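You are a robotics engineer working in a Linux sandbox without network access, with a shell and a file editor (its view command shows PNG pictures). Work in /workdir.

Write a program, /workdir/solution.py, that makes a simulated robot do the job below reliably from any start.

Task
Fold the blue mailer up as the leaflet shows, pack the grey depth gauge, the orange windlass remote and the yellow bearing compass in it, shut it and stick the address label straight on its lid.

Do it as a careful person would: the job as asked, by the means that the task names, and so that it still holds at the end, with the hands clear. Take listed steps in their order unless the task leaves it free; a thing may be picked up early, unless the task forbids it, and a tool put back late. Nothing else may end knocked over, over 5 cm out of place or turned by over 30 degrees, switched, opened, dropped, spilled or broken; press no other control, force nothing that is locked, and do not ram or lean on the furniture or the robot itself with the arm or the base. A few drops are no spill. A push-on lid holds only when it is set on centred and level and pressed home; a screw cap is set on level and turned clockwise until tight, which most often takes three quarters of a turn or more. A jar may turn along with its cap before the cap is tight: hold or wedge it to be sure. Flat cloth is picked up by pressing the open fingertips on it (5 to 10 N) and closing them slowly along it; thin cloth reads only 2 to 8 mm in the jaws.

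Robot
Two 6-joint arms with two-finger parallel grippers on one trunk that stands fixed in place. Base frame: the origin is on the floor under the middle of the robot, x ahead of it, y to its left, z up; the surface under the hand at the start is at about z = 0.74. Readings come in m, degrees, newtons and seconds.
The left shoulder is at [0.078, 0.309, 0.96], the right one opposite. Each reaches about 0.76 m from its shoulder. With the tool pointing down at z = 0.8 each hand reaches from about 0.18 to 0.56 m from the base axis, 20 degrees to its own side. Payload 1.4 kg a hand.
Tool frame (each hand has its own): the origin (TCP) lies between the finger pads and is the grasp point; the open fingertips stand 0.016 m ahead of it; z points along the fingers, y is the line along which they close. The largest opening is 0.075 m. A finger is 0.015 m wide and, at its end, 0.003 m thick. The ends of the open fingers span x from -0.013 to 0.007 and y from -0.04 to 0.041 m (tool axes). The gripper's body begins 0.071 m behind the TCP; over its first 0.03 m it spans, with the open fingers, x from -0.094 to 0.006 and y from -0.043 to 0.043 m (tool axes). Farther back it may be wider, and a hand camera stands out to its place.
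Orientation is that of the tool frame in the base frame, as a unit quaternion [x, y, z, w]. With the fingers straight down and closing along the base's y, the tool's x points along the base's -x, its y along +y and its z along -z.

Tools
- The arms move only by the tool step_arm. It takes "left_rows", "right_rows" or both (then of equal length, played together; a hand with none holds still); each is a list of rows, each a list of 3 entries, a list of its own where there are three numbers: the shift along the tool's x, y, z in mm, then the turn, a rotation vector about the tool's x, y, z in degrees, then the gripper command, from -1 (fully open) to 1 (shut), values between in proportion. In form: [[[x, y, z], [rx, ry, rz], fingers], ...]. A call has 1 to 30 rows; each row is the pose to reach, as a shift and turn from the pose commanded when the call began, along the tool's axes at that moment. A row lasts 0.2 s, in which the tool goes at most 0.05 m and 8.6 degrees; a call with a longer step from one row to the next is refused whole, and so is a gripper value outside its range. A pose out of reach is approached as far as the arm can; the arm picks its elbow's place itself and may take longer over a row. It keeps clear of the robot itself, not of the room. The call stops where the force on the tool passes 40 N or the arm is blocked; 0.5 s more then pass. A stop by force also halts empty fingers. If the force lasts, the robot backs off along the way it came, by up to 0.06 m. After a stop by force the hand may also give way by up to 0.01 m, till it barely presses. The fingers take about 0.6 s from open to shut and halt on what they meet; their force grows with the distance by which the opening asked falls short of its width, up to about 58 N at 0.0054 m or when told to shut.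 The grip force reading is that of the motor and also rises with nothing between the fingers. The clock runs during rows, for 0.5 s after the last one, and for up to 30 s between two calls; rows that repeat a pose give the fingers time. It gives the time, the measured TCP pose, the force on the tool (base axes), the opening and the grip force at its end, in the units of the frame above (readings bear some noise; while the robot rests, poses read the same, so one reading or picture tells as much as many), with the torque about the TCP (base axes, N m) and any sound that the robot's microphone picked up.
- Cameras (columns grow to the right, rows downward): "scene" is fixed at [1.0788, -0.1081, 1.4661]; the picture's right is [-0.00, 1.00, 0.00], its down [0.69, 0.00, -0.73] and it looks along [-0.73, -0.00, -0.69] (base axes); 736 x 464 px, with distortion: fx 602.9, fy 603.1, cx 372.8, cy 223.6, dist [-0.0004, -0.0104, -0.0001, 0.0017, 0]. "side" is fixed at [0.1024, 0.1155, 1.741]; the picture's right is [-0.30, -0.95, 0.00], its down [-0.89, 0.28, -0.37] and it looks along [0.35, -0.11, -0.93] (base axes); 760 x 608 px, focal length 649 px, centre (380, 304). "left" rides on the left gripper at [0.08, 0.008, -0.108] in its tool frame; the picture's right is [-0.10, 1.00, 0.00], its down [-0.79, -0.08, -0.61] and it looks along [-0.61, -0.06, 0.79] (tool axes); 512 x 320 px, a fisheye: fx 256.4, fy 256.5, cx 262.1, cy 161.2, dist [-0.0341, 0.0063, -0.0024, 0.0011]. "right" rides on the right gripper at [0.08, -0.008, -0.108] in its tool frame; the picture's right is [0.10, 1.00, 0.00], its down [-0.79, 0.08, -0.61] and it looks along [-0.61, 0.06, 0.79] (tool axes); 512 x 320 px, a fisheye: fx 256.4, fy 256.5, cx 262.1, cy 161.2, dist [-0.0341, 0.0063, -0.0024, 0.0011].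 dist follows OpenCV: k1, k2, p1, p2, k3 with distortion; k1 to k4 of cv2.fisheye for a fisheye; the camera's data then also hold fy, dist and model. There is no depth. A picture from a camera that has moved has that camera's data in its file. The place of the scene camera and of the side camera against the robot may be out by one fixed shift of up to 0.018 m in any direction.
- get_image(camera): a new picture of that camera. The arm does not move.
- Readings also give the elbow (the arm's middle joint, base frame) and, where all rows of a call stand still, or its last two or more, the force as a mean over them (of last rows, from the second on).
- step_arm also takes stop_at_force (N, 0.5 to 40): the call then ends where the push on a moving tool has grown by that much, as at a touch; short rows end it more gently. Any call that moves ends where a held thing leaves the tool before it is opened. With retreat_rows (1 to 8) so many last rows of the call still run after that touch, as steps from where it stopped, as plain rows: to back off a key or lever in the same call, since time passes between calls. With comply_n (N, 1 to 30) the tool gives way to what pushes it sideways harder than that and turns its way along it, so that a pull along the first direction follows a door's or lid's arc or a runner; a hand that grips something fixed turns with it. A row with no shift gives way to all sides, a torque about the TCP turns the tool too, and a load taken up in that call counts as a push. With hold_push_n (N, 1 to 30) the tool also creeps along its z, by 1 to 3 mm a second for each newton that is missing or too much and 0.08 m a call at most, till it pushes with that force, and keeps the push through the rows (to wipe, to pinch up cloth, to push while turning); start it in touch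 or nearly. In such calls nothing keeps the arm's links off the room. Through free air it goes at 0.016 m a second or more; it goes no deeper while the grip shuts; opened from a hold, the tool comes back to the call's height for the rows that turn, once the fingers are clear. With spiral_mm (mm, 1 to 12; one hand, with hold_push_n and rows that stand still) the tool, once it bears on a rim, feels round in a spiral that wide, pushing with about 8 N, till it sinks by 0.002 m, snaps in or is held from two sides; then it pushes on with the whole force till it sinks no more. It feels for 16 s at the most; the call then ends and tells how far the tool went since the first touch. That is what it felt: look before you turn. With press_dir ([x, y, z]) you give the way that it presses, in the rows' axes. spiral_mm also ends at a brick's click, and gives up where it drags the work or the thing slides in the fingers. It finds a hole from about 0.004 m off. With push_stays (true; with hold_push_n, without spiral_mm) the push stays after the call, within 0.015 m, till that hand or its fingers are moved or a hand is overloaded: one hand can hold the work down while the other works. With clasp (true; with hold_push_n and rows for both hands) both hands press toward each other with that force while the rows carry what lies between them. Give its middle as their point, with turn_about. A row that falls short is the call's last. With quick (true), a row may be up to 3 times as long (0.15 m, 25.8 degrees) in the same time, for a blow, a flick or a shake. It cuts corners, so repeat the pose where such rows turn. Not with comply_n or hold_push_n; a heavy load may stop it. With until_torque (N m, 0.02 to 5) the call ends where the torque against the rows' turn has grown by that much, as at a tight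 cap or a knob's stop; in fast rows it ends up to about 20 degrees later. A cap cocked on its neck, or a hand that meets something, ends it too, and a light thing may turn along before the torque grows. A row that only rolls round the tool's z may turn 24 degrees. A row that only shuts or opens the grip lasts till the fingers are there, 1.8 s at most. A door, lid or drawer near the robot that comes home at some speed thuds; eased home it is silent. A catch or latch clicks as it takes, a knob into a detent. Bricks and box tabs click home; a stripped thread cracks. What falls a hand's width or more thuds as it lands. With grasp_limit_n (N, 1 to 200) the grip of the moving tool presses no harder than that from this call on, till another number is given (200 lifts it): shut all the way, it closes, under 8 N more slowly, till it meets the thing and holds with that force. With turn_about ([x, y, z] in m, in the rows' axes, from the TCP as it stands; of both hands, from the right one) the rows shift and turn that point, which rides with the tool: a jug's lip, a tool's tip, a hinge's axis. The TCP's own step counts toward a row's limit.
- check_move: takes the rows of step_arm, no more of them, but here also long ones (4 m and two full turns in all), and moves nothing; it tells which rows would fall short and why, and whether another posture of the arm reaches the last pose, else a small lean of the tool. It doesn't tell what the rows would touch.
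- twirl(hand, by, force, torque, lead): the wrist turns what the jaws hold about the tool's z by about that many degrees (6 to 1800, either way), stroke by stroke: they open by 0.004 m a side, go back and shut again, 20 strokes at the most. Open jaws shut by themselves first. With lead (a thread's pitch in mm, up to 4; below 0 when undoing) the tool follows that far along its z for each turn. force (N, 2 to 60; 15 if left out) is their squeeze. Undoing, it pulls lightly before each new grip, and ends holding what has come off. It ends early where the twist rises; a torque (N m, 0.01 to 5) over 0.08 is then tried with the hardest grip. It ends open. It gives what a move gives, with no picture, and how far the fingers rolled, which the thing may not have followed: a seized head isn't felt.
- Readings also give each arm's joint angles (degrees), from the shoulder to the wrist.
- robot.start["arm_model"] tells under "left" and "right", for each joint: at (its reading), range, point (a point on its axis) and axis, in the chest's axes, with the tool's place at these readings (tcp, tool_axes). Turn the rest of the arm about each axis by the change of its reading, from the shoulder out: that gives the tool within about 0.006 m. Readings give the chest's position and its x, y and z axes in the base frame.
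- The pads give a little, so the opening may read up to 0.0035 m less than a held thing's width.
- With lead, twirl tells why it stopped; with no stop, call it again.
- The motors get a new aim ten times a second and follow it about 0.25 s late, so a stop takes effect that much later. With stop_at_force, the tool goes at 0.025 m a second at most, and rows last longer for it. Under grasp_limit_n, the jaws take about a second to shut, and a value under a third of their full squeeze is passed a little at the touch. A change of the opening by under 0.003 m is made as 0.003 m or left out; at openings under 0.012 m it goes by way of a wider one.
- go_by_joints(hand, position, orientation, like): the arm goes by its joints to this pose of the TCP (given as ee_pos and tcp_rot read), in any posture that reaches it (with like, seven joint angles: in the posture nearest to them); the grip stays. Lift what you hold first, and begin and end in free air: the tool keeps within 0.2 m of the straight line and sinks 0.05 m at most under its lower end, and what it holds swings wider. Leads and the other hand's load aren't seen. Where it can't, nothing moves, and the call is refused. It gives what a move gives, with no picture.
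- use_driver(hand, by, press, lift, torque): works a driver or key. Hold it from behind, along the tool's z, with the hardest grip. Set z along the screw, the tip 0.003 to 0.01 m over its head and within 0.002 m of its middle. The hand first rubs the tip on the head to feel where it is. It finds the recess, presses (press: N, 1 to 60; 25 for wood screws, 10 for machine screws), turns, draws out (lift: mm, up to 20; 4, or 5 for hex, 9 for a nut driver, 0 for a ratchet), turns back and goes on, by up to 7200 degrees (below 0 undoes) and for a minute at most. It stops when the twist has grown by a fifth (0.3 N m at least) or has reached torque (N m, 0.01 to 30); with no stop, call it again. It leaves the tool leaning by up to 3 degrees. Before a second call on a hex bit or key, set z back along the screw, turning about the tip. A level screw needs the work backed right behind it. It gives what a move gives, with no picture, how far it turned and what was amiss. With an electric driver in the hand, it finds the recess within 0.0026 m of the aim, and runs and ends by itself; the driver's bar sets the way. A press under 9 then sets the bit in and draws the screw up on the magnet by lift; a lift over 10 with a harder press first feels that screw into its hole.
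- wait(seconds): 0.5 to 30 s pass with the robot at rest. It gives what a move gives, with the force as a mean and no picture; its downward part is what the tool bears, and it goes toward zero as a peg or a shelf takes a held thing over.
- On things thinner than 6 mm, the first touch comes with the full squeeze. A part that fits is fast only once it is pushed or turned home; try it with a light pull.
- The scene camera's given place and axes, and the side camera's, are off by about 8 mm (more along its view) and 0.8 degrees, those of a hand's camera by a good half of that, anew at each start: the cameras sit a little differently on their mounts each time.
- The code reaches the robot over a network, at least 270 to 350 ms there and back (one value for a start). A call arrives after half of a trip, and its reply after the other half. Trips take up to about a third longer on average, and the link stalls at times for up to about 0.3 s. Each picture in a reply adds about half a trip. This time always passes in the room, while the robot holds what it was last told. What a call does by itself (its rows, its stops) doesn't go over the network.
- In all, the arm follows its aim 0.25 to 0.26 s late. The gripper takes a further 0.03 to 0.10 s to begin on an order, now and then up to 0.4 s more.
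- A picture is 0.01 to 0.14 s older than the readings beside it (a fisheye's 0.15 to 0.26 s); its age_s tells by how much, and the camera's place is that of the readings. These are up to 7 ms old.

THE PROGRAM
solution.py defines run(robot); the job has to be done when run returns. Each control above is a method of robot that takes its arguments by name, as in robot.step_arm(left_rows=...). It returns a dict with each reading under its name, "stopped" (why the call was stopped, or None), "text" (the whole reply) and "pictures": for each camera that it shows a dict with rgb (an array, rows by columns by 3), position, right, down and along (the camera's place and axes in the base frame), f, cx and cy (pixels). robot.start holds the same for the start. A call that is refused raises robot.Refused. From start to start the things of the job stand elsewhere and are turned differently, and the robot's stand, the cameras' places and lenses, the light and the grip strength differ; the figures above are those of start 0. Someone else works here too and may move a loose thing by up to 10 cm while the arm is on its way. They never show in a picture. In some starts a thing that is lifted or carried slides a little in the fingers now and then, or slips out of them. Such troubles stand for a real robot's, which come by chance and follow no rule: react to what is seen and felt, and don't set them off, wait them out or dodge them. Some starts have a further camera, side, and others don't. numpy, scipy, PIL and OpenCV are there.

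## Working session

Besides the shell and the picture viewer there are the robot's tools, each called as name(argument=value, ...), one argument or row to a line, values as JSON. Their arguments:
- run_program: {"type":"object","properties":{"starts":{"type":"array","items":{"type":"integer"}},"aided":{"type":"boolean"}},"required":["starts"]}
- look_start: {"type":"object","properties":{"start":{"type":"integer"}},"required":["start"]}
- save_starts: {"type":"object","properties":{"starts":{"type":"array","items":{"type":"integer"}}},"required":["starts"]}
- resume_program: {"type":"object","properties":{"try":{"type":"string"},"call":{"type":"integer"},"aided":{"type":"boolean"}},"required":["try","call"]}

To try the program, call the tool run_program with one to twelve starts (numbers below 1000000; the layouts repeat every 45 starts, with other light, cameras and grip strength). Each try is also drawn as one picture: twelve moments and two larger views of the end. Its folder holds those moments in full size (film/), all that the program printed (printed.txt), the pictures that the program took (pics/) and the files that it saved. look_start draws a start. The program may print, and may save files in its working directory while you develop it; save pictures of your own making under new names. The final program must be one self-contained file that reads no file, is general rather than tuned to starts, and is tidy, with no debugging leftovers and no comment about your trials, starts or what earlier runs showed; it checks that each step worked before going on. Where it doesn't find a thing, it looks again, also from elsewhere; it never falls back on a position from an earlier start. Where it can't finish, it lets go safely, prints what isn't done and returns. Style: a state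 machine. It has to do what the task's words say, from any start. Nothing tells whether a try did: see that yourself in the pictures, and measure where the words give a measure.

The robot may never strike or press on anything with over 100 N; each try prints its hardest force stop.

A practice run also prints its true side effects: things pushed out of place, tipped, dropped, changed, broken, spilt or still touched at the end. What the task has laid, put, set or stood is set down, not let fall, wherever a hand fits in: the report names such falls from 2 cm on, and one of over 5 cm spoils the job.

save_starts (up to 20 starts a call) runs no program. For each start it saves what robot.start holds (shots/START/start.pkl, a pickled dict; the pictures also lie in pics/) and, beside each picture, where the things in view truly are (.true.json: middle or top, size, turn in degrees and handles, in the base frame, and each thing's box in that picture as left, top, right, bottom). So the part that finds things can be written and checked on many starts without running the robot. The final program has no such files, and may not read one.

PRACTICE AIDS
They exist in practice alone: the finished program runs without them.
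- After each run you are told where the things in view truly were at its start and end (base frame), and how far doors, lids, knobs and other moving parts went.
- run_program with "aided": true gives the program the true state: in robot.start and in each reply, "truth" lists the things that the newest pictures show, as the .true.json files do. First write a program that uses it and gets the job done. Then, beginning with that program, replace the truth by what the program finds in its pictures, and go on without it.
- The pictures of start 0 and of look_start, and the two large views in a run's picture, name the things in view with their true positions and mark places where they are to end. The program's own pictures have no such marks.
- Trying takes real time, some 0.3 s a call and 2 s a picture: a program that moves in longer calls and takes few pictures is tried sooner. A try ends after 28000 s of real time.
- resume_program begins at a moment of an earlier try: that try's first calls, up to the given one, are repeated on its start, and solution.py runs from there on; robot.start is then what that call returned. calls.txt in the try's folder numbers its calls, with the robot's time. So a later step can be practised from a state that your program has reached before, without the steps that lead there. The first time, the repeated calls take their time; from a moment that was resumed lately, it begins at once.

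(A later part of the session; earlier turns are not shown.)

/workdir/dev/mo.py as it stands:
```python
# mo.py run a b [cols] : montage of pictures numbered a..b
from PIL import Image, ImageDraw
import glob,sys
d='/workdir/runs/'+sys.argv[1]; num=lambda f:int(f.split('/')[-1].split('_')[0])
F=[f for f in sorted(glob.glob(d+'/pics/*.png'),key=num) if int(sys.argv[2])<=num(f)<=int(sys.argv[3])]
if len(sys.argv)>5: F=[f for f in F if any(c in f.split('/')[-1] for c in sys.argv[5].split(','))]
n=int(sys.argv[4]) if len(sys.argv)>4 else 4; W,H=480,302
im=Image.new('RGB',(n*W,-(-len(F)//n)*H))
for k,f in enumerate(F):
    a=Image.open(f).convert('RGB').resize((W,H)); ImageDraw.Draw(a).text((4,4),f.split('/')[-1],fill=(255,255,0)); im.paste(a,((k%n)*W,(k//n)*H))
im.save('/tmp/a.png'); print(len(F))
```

View /tmp/a.png

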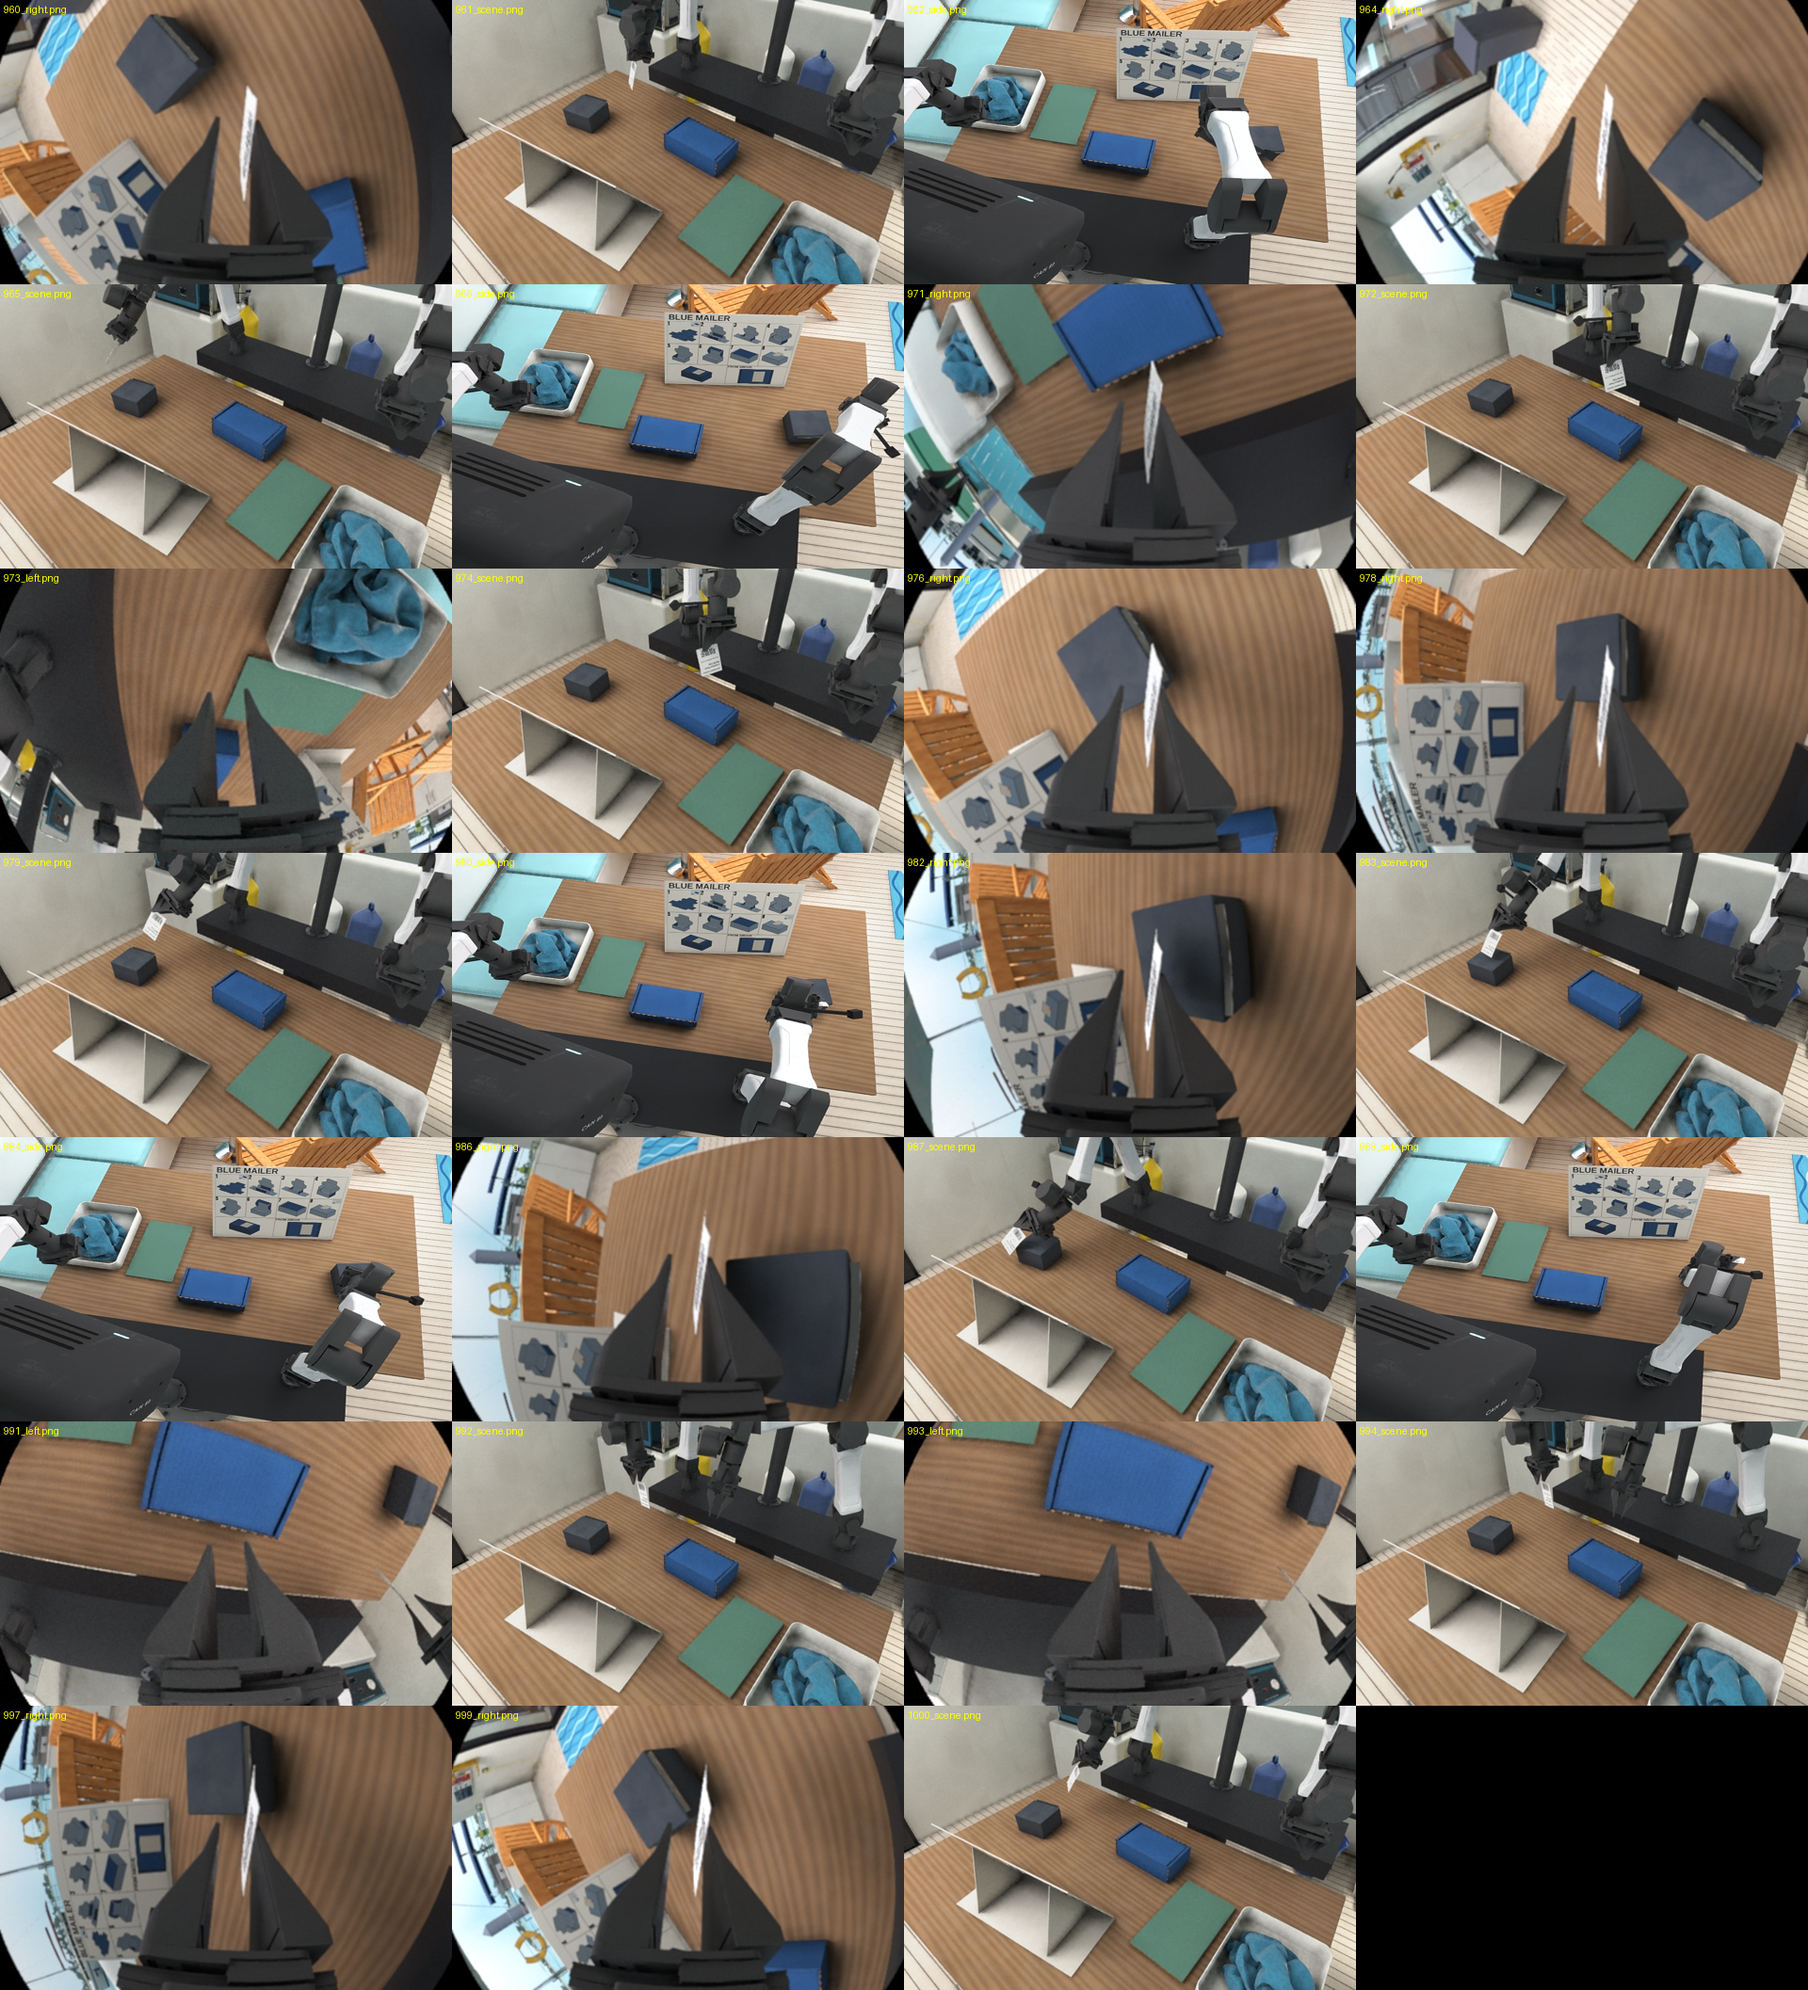

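```bash
cd /workdir; sed -n 880,935p runs/082_start125/calls.txt | tr '\n' ';'; cd dev; python3 mo.py 082_start125 915 958 4
```

```text
880 2095.1 s step_arm;881 2097.1 s step_arm;882 2101.9 s step_arm;883 2102.2 s get_image;884 2104.0 s step_arm;885 2105.5 s step_arm;886 2105.8 s get_image;887 2112.4 s step_arm;888 2117.4 s step_arm;889 2117.8 s get_image;890 2127.3 s step_arm;891 2128.3 s step_arm;892 2129.4 s step_arm;893 2130.4 s step_arm;894 2130.8 s get_image;895 2131.3 s get_image;896 2132.9 s step_arm;897 2133.9 s step_arm;898 2135.7 s step_arm;899 2136.7 s step_arm;900 2138.6 s step_arm;901 2139.9 s step_arm;902 2143.7 s step_arm;903 2151.6 s step_arm;904 2152.7 s step_arm;905 2153.8 s step_arm;906 2157.4 s step_arm;907 2157.8 s get_image;908 2158.3 s get_image;909 2160.1 s step_arm;910 2161.2 s step_arm;911 2162.2 s step_arm;912 2163.3 s step_arm;913 2166.8 s step_arm;914 2170.2 s step_arm;915 2173.7 s step_arm;916 2177.0 s step_arm;917 2177.3 s get_image;918 2178.0 s get_image;919 2182.4 s step_arm;920 2182.8 s get_image;921 2185.8 s step_arm;922 2186.1 s get_image;923 2186.6 s get_image;924 2187.2 s get_image;925 2191.5 s step_arm;926 2191.9 s get_image;927 2192.4 s get_image;928 2192.9 s get_image;929 2197.8 s step_arm;930 2198.1 s get_image;931 2198.7 s get_image;932 2199.2 s get_image;933 2203.1 s step_arm;934 2204.3 s step_arm;935 2207.2 s step_arm;13
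```

View /tmp/a.png

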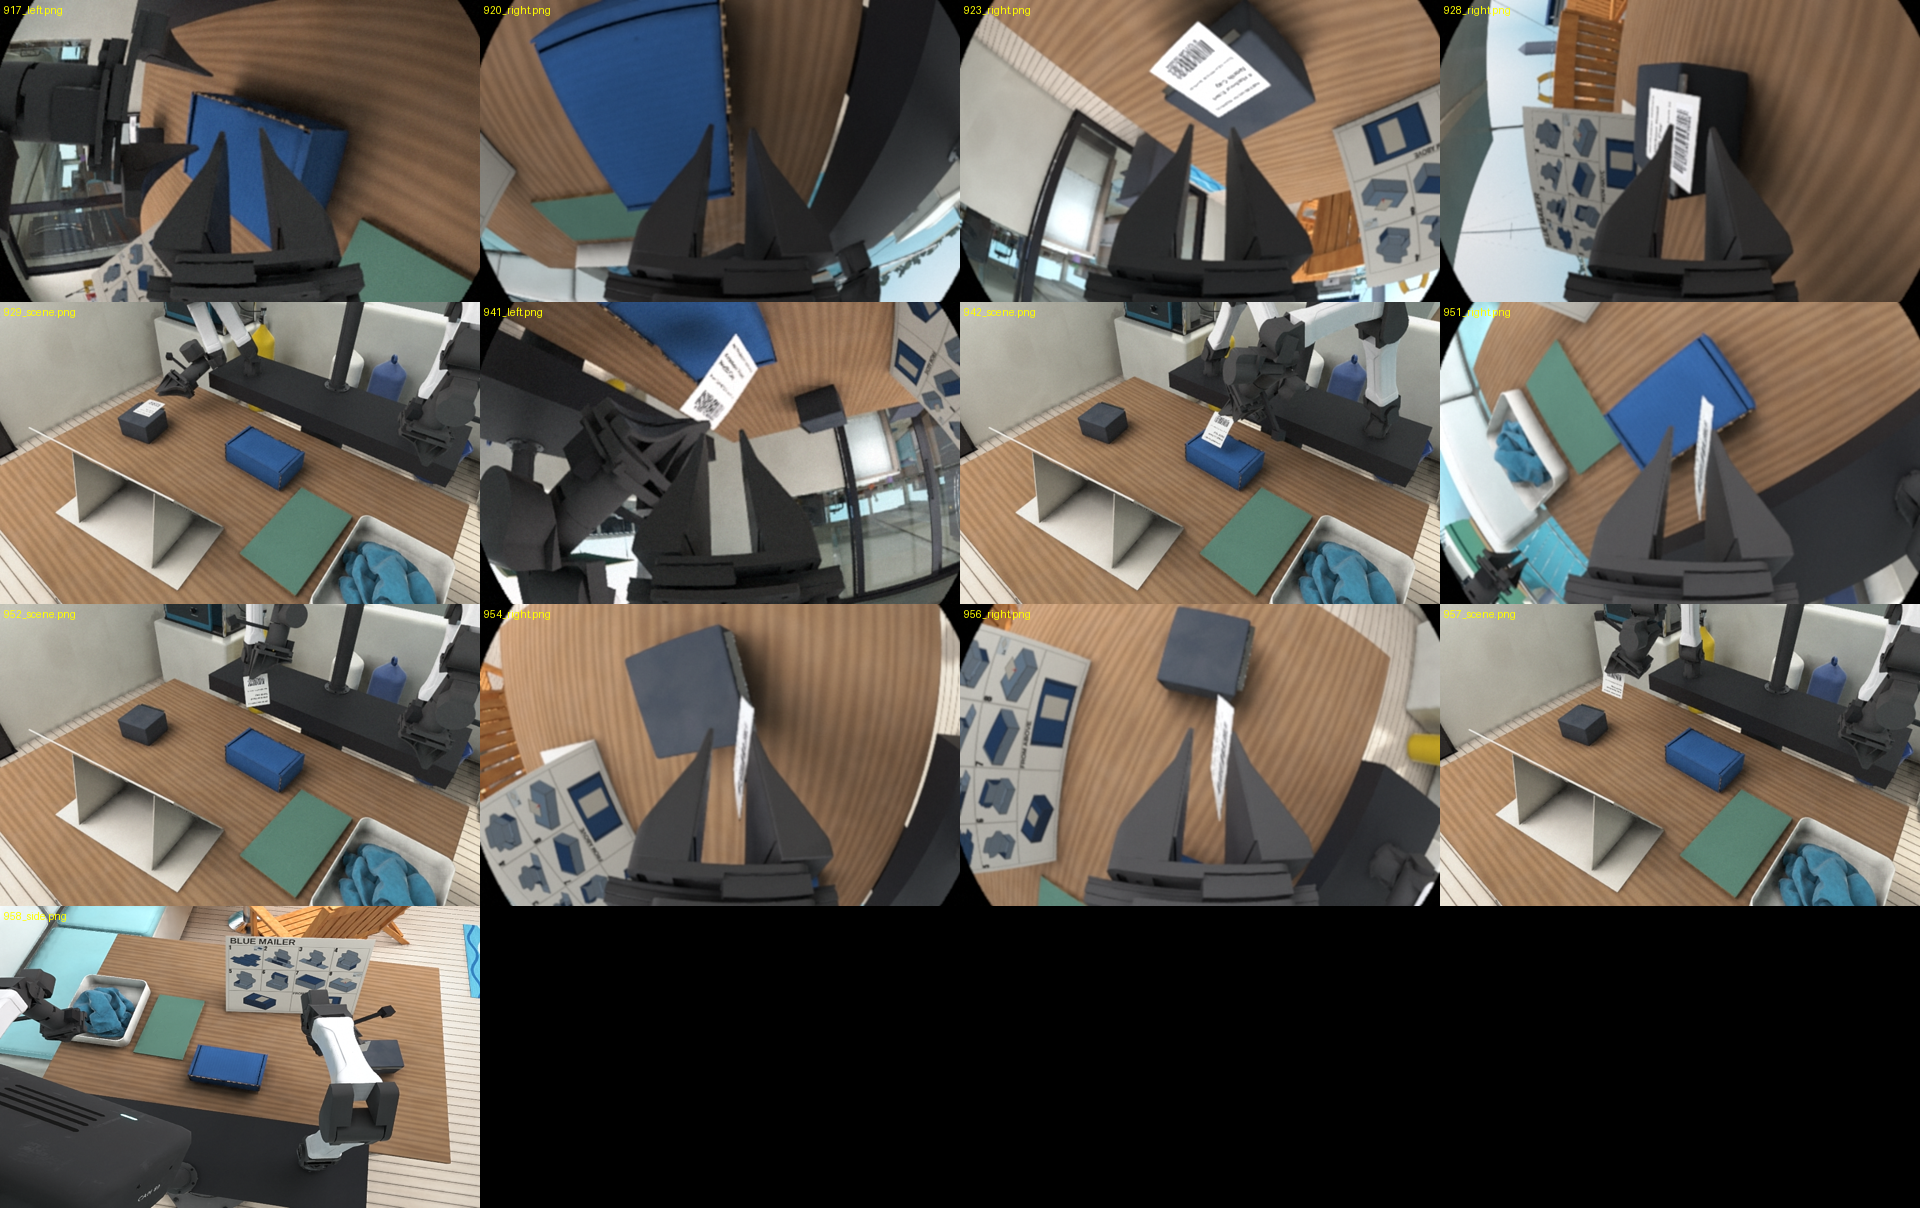

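View /workdir/runs/082_start126/film.png

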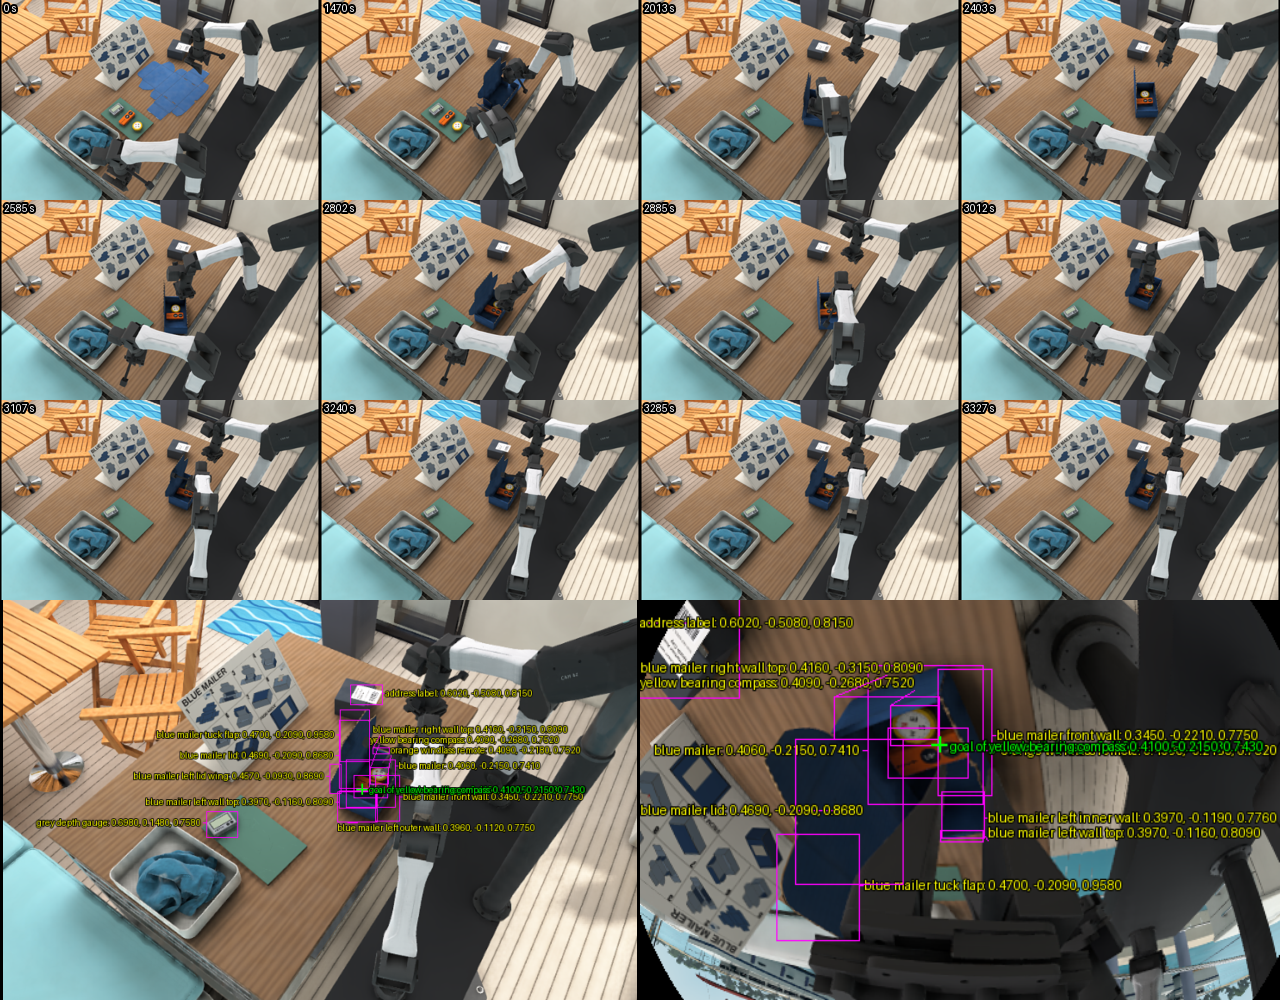

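View /workdir/runs/082_start129/film.png

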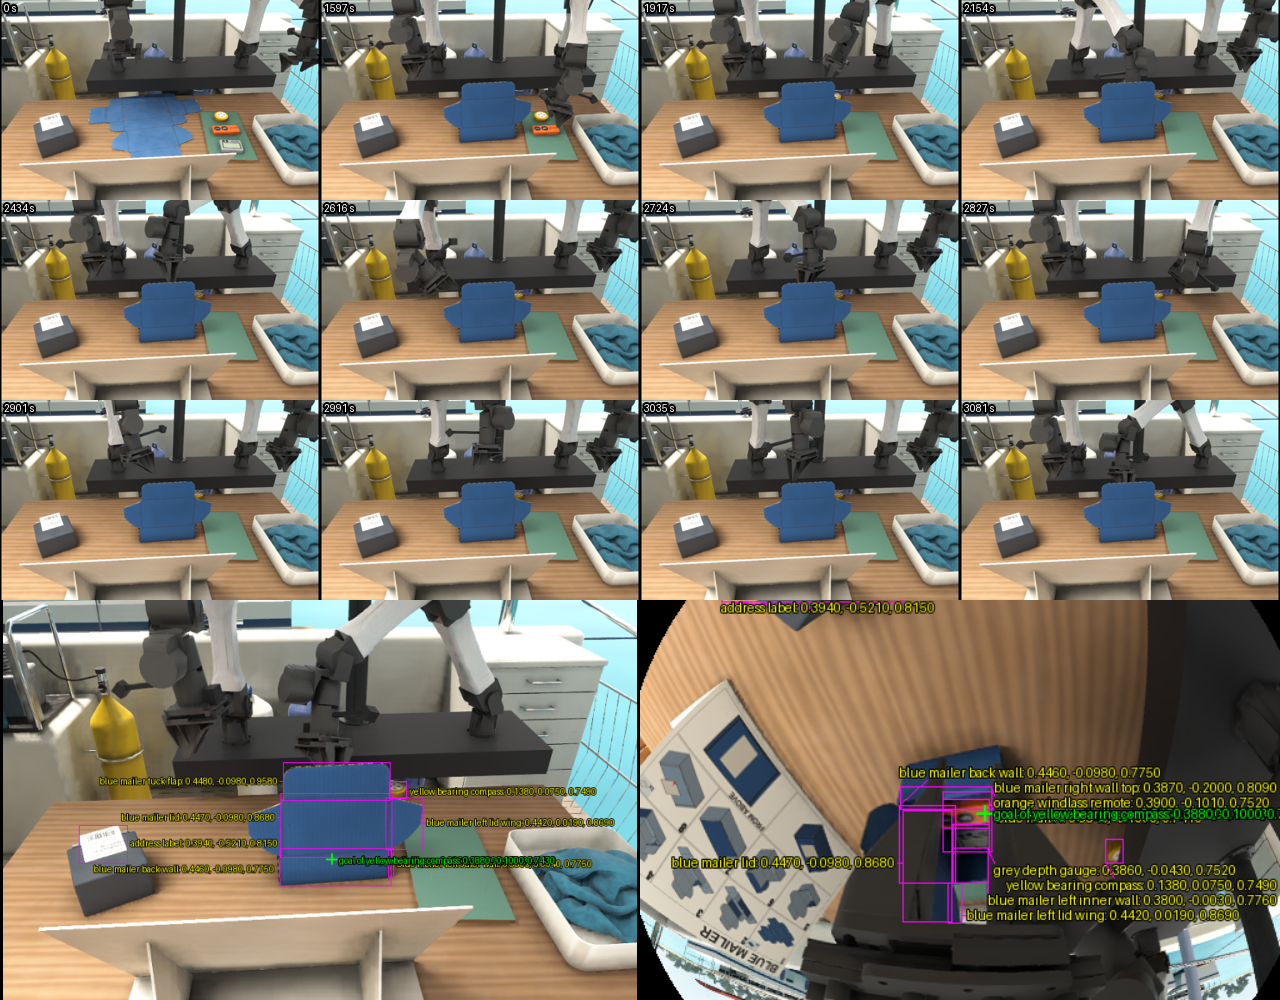

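View /workdir/runs/082_start135/film.png

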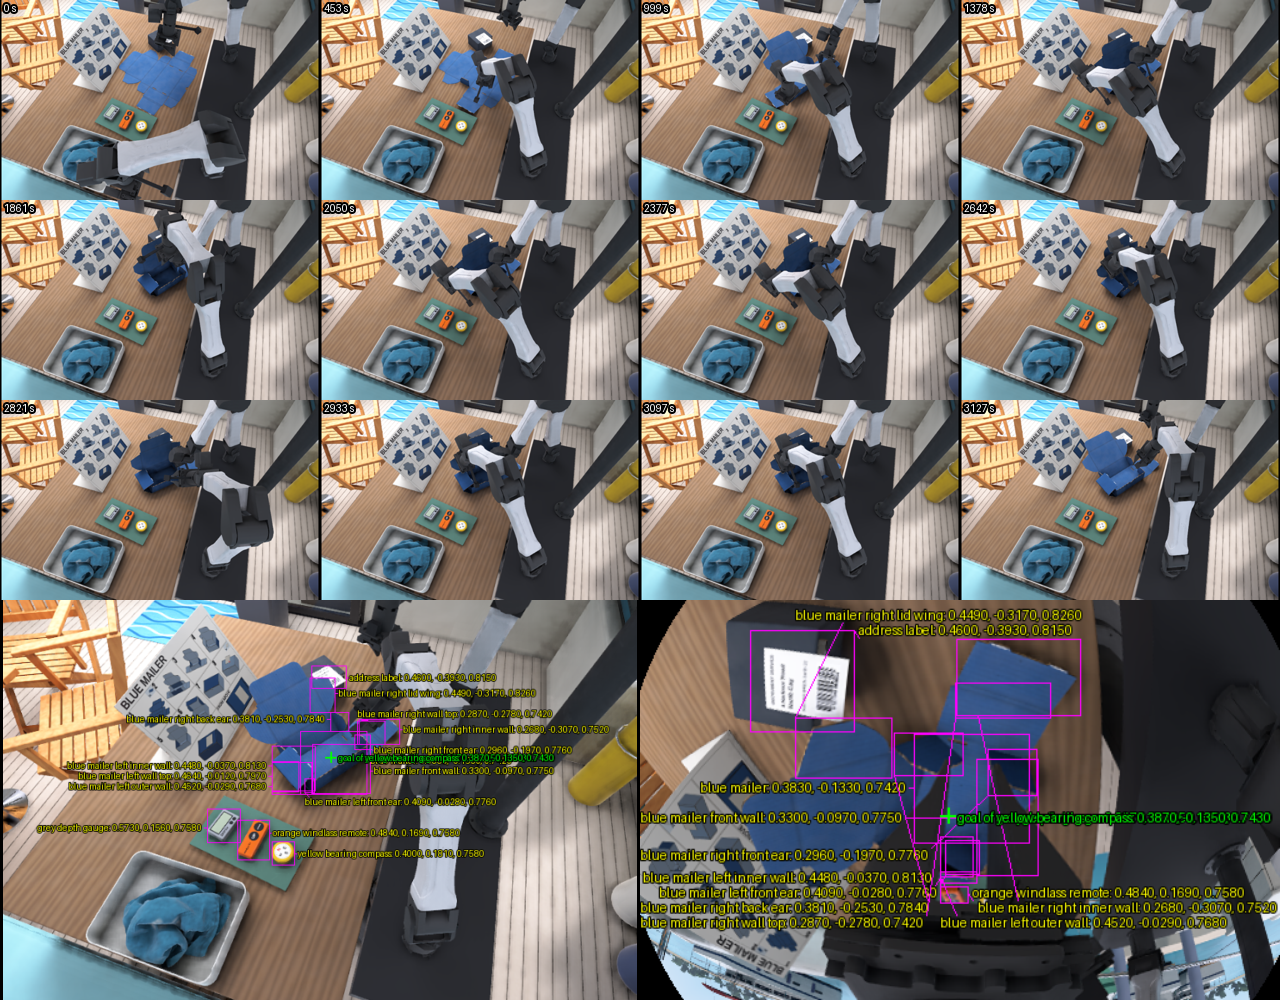

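```bash
cd /workdir/dev; cat p57_pack.py; cat p44_things.py
```

```text
# ---------------------------------------------------------------- ways to handle the items

SLOTS = dict(zip(ITEMS, ((0.012, 0.051), (0.006, -0.002), (0.008, -0.056))))


def item_balls(shape):
    """An item as balls in its own frame."""
    (length, width), radius = shape.half - 0.011, 0.012
    return np.array([(x, y, shape.height / 2, radius) for x in np.linspace(-length, length, 4) for y in (-width, 0, width)])


def item_grip(along, lean, flip):
    """The tool's pose in the frame of an item that it holds across its width."""
    return tool_at(leaning(90 - 90 * sign(flip), 0, lean), vector(along, 0, 0.0055), vector(corner(lean), 0, TIP))


def take(mailer, shape, place, grip, askew, tilt):
    """Takes an item up; the jaws may come down askew, and then turn it as they shut."""
    width, middle = 2 * shape.half[1], np.array([0, 0, shape.height / 2])
    slant = np.radians(askew) * (shape.turns > 1)
    chord = width / np.cos(slant) + 0.014 * abs(np.tan(slant))
    opening = np.minimum(chord + 0.016, OPEN)
    pose = place @ frame(turn(Z, askew)) @ hinge(middle, X, tilt) @ grip
    return Manoeuvre(
        margins=[(OPEN - chord) / 0.008], liking=-(slant / 0.6) ** 2 - (tilt / 15) ** 2,
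        hover=[Step(backed_off(pose, 0.04), opening, card=mailer)], enter=[Step(pose, opening, card=mailer)],
        shut=[Step(pose, width, told=0)] * 2,
        lift=[Step(shift(0, 0, 0.01) @ pose, width, told=0), Step(backed_off(shift(0, 0, 0.015) @ pose, 0.03), width, card=mailer, told=0)])


def rake(mailer, shape, place, heading, length, opening, flip, yaw, *leans):
    """Pushes or pulls an item along a heading of its own; fingertips that are spread keep it from turning."""
    rotation = leaning(90 - 90 * sign(flip) + yaw, *leans)
    rim = (FINGER_RIM + np.sign(FINGER_RIM) * Y * opening / 2 - (0, 0, TIP)) @ np.swapaxes(rotation, -1, -2)
    rise = 0.001 - rim[..., 2].min(-1)
    ahead = np.where(rim[..., 2] + rise[..., None] < shape.height + 0.002, rim[..., 0], -1).max(-1)
    behind = ahead + size(turn(Z, heading)[:2, 0] * shape.half)

    push = turned(place @ frame(turn(Z, heading)), vector(1.5, 0, -1 - 3 * abs(rotation[..., 0, 2])))

    def step(on, up=0.0, force=0.0):
        pose = place @ frame(turn(Z, heading)) @ tool_at(rotation, vector(on - behind, 0, rise + up))
        return Step(pose, opening, force * push, card=mailer if up else None)

    return Manoeuvre(
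        liking=-0.4 * rotation[..., 2, 2], hover=[step(-0.005, 0.027)], enter=[step(-0.005, 0.005), step(-0.005), step(0, 0, 0.5)],
        work=[step(share * (length + 0.004), 0, 1) for share in (0.25, 0.5, 0.75, 1)],
        leave=[step(length - 0.004, up) for up in (0.005, 0.035)], passing=[step(share * length, 0.005) for share in (0.5, 1)])


def lay(mailer, shape, place, grip, cant, drop=0.09):
    """Lowers an item to its place, canted about its length, and lets it go."""
    width = 2 * shape.half[1]
    pose = place @ hinge(vector(0, -sign(cant) * shape.half[1], 0), X, cant) @ grip
    free = shift(*(mailer.place[:3, 0] * -0.005)) @ pose
    return Manoeuvre(
        liking=-(cant / 20) ** 2, hover=[Step(shift(0, 0, drop) @ free, width, card=mailer, told=0)],
        lower=[Step(shift(0, 0, up) @ free, width, card=mailer, told=0) for up in (0.05, 0.025)],
        land=[Step(shift(0, 0, 0.006) @ pose, width, told=0), Step(pose, width, -2 * Z, told=0)],
        leave=[Step(pose, width + 0.005, card=mailer)] * 2
        + [Step(shift(0, 0, up) @ free, width + 0.005, card=mailer) for up in (0.035, 0.08)])


def fetching(fetch, bring):
    """A manoeuvre at a loose thing and one at the mailer, as one."""
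    for step in fetch.steps:
        step.loose = True
    return Manoeuvre(list(fetch.margins) + list(bring.margins), fetch.liking + bring.liking, **fetch.parts,
                     **{'then ' + part: steps for part, steps in bring.parts.items()})


# ---------------------------------------------------------------- the things on the table

GROUND, GREYS = ('wood', 'green', 'blue'), ('grey', 'dark', 'white')
BOARD_TOP, FEEDER_TOP = TABLE + 0.009, TABLE + 0.075


def rounded(length, width, radius, middle=0.0):
    """The outline of a rectangle with round corners, its length along x."""
    return np.array([(middle + sx * (length / 2 - radius) + radius * math.cos(a), sy * (width / 2 - radius) + radius * math.sin(a))
                     for k, (sx, sy) in enumerate(((1, 1), (-1, 1), (-1, -1), (1, -1)))
                     for a in np.radians(90 * k + np.linspace(5, 85, 5))])


class Shape:
    """How a thing looks: outlines that have its own shades, within others (or a rim) that have the other shades.

    sheen names the shades that its edge may also have, where it gleams or blurs into the ground.
    """

    def __init__(self, outlines, height, own, other=GROUND, around=None, turns=180, sheen=()):
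        self.outlines, self.height, self.own, self.other, self.around, self.turns = outlines, height, own, other, around, turns
        self.half, self.sheen = abs(np.vstack(outlines)).max(0), sheen

    def patterns(self, yaw, cell):
        half = int((size(np.vstack(self.around or self.outlines)).max() + 0.026) / cell)
        inner, outer = np.zeros((2, 2 * half + 1, 2 * half + 1), np.uint8)
        for image, outlines in ((inner, self.outlines), (outer, self.around or ())):
            for outline in outlines:
                corners = (outline @ turn(Z, yaw)[:2, :2].T / cell + half)[:, ::-1]
                cv2.fillPoly(image, [(8 * corners).round().astype(np.int32)], 1, shift=3)
        if not self.around:
            outer = cv2.dilate(inner, np.ones((9, 9), np.uint8))
        outer &= 1 - inner
        return np.float32(inner / inner.sum()), np.float32(-(outer / outer.sum()))

    def rim(self, count=48):
        """Evenly spaced points of the first outline, and its normals there."""
        loop = np.vstack([self.outlines[0], self.outlines[0][:1]])
        way = np.r_[0, np.cumsum(size(np.diff(loop, axis=0)))]
        points, ahead = (vector(*(np.interp(np.arange(count) * way[-1] / count + on, way, c) for c in loop.T), 0)
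                         for on in (0, 1e-4))
        return points, unit(cross(ahead - points, Z))


FEEDER = (0.039, 0.118, 0.12)
BLANK = Shape([panel[3] for panel in PANELS.values()], 0, ['blue'], ['wood', 'green', 'teal', 'orange', 'yellow'], turns=360)
BOARD = Shape([rounded(0.28, 0.16, 0.002)], 0, ['green'], ['wood', 'blue'])
LABEL = Shape([rounded(0.09, 0.07, 0.001)], 0, ['white'], ['dark'], [rounded(*FEEDER[1:], 0.002, FEEDER[0])], 360)
LEAFLET = Shape([rounded(0.03, 0.42, 0.001, 0.015)], 0, GREYS, around=[rounded(0.055, 0.48, 0.001, 0.0025)], turns=360)
LEAFLET_BOX = frame(turn(Y, 28)) @ shift(0.1, 0, 0.14)
ITEMS = {'grey depth gauge': Shape([rounded(0.075, 0.052, 0.006)], 0.018, GREYS),
         'orange windlass remote': Shape([rounded(0.1, 0.042, 0.006)], 0.018, ['orange'], sheen=['wood']),
         'yellow bearing compass': Shape([rounded(0.056, 0.056, 0.028)], 0.019, ['yellow'], turns=1, sheen=['wood', 'white'])}


def search(views, shape, level, cell=0.004, step=10, region=(-0.15, 1.0, -0.85, 0.8), yaws=None):
    """The place where the views best show a shape that stands at a level, and how well."""
    xs, ys = np.arange(*region[:2], cell), np.arange(*region[2:], cell)
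    maps = np.array([view.from_above(view.evidence(shape.own, shape.other), level + shape.height / 2, xs, ys)
                     for view in views])
    evidence, best = (maps.sum(0) / np.maximum(abs(maps).sum(0), 1)).astype(np.float32), (-np.inf,)
    for yaw in range(*(yaws or (0, shape.turns)), step):
        inner, outer = (np.maximum(cv2.matchTemplate(np.pad(evidence, len(pattern) // 2), pattern, cv2.TM_CCORR), 0)
                        for pattern in shape.patterns(yaw, cell))
        _, score, _, (j, i) = cv2.minMaxLoc(inner * outer)
        best = max(best, (math.sqrt(score), yaw, xs[i], ys[j]))
    return frame(turn(Z, best[1]), (best[2], best[3], level)), best[0]


def near_edge(views, farthest):
    """How far ahead of the robot the table's wood begins."""
    xs, ys, steps = np.arange(0.04, farthest, 0.002), np.arange(-0.6, 0.5, 0.01), 0
    for view in views:
        wood = view.from_above(view.evidence(['wood'], GREYS + ('teal',)), TABLE, xs, ys)
        wood *= ~view.hidden(vector(xs[:, None], ys, TABLE).reshape(-1, 3)).reshape(wood.shape)
        steps += (np.maximum(wood[6:], 0) * np.maximum(-wood[:-6], 0)).sum(1)
    return xs[3 + np.convolve(steps, np.ones(5), 'same').argmax()]


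def outline_match(views, shape, places, other=None, card=None):
    """How well the views show the shape's silhouette at each of the places, up to 1; card is what may hide it."""
    points, normals = shape.rim()
    places, middle = places[:, None], np.median(places, 0)
    total, count = 0, 0
    for view in views:
        eye = carry(inverse(frame(middle[:3, :3], middle[:3, 3])), view.eye)
        edge = points + scaled(Z, shape.height * (((eye - points) * normals).sum(1) < 0))
        seen = view.shows(view.project(carry(middle, edge))) & ~view.hidden(carry(middle, edge))
        if card is not None:
            seen &= first_hits(card, view.eye, carry(middle, edge + 0.004 * normals + 0.004 * Z))[0] > 0.995
        if seen.any():
            image = view.evidence([*shape.own, *shape.sheen], other or shape.other)
            for out in (0.001, 0.0025, 0.004):
                inner, outer = (view.sample(image, view.project(carry(places, (edge + way * normals)[seen])))
                                for way in (-out, out))
                total, count = total + (inner - outer).sum(1), count + 2 * seen.sum()
    return total / max(count, 100) + np.zeros(len(places))


def refine(views, shape, place, doubt, random, **options):
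    """The best place within doubt (m along x, m along y, degrees) of the given one, and its match."""
    def places(tries):
        return place @ frame(turn(Z, tries[..., 2] * (shape.turns > 1)), tries * (1, 1, 0))

    best, match = optimise(lambda tries: outline_match(views, shape, places(tries), **options),
                           -np.array(doubt), doubt, random, 150, 7)
    return places(best), match
```

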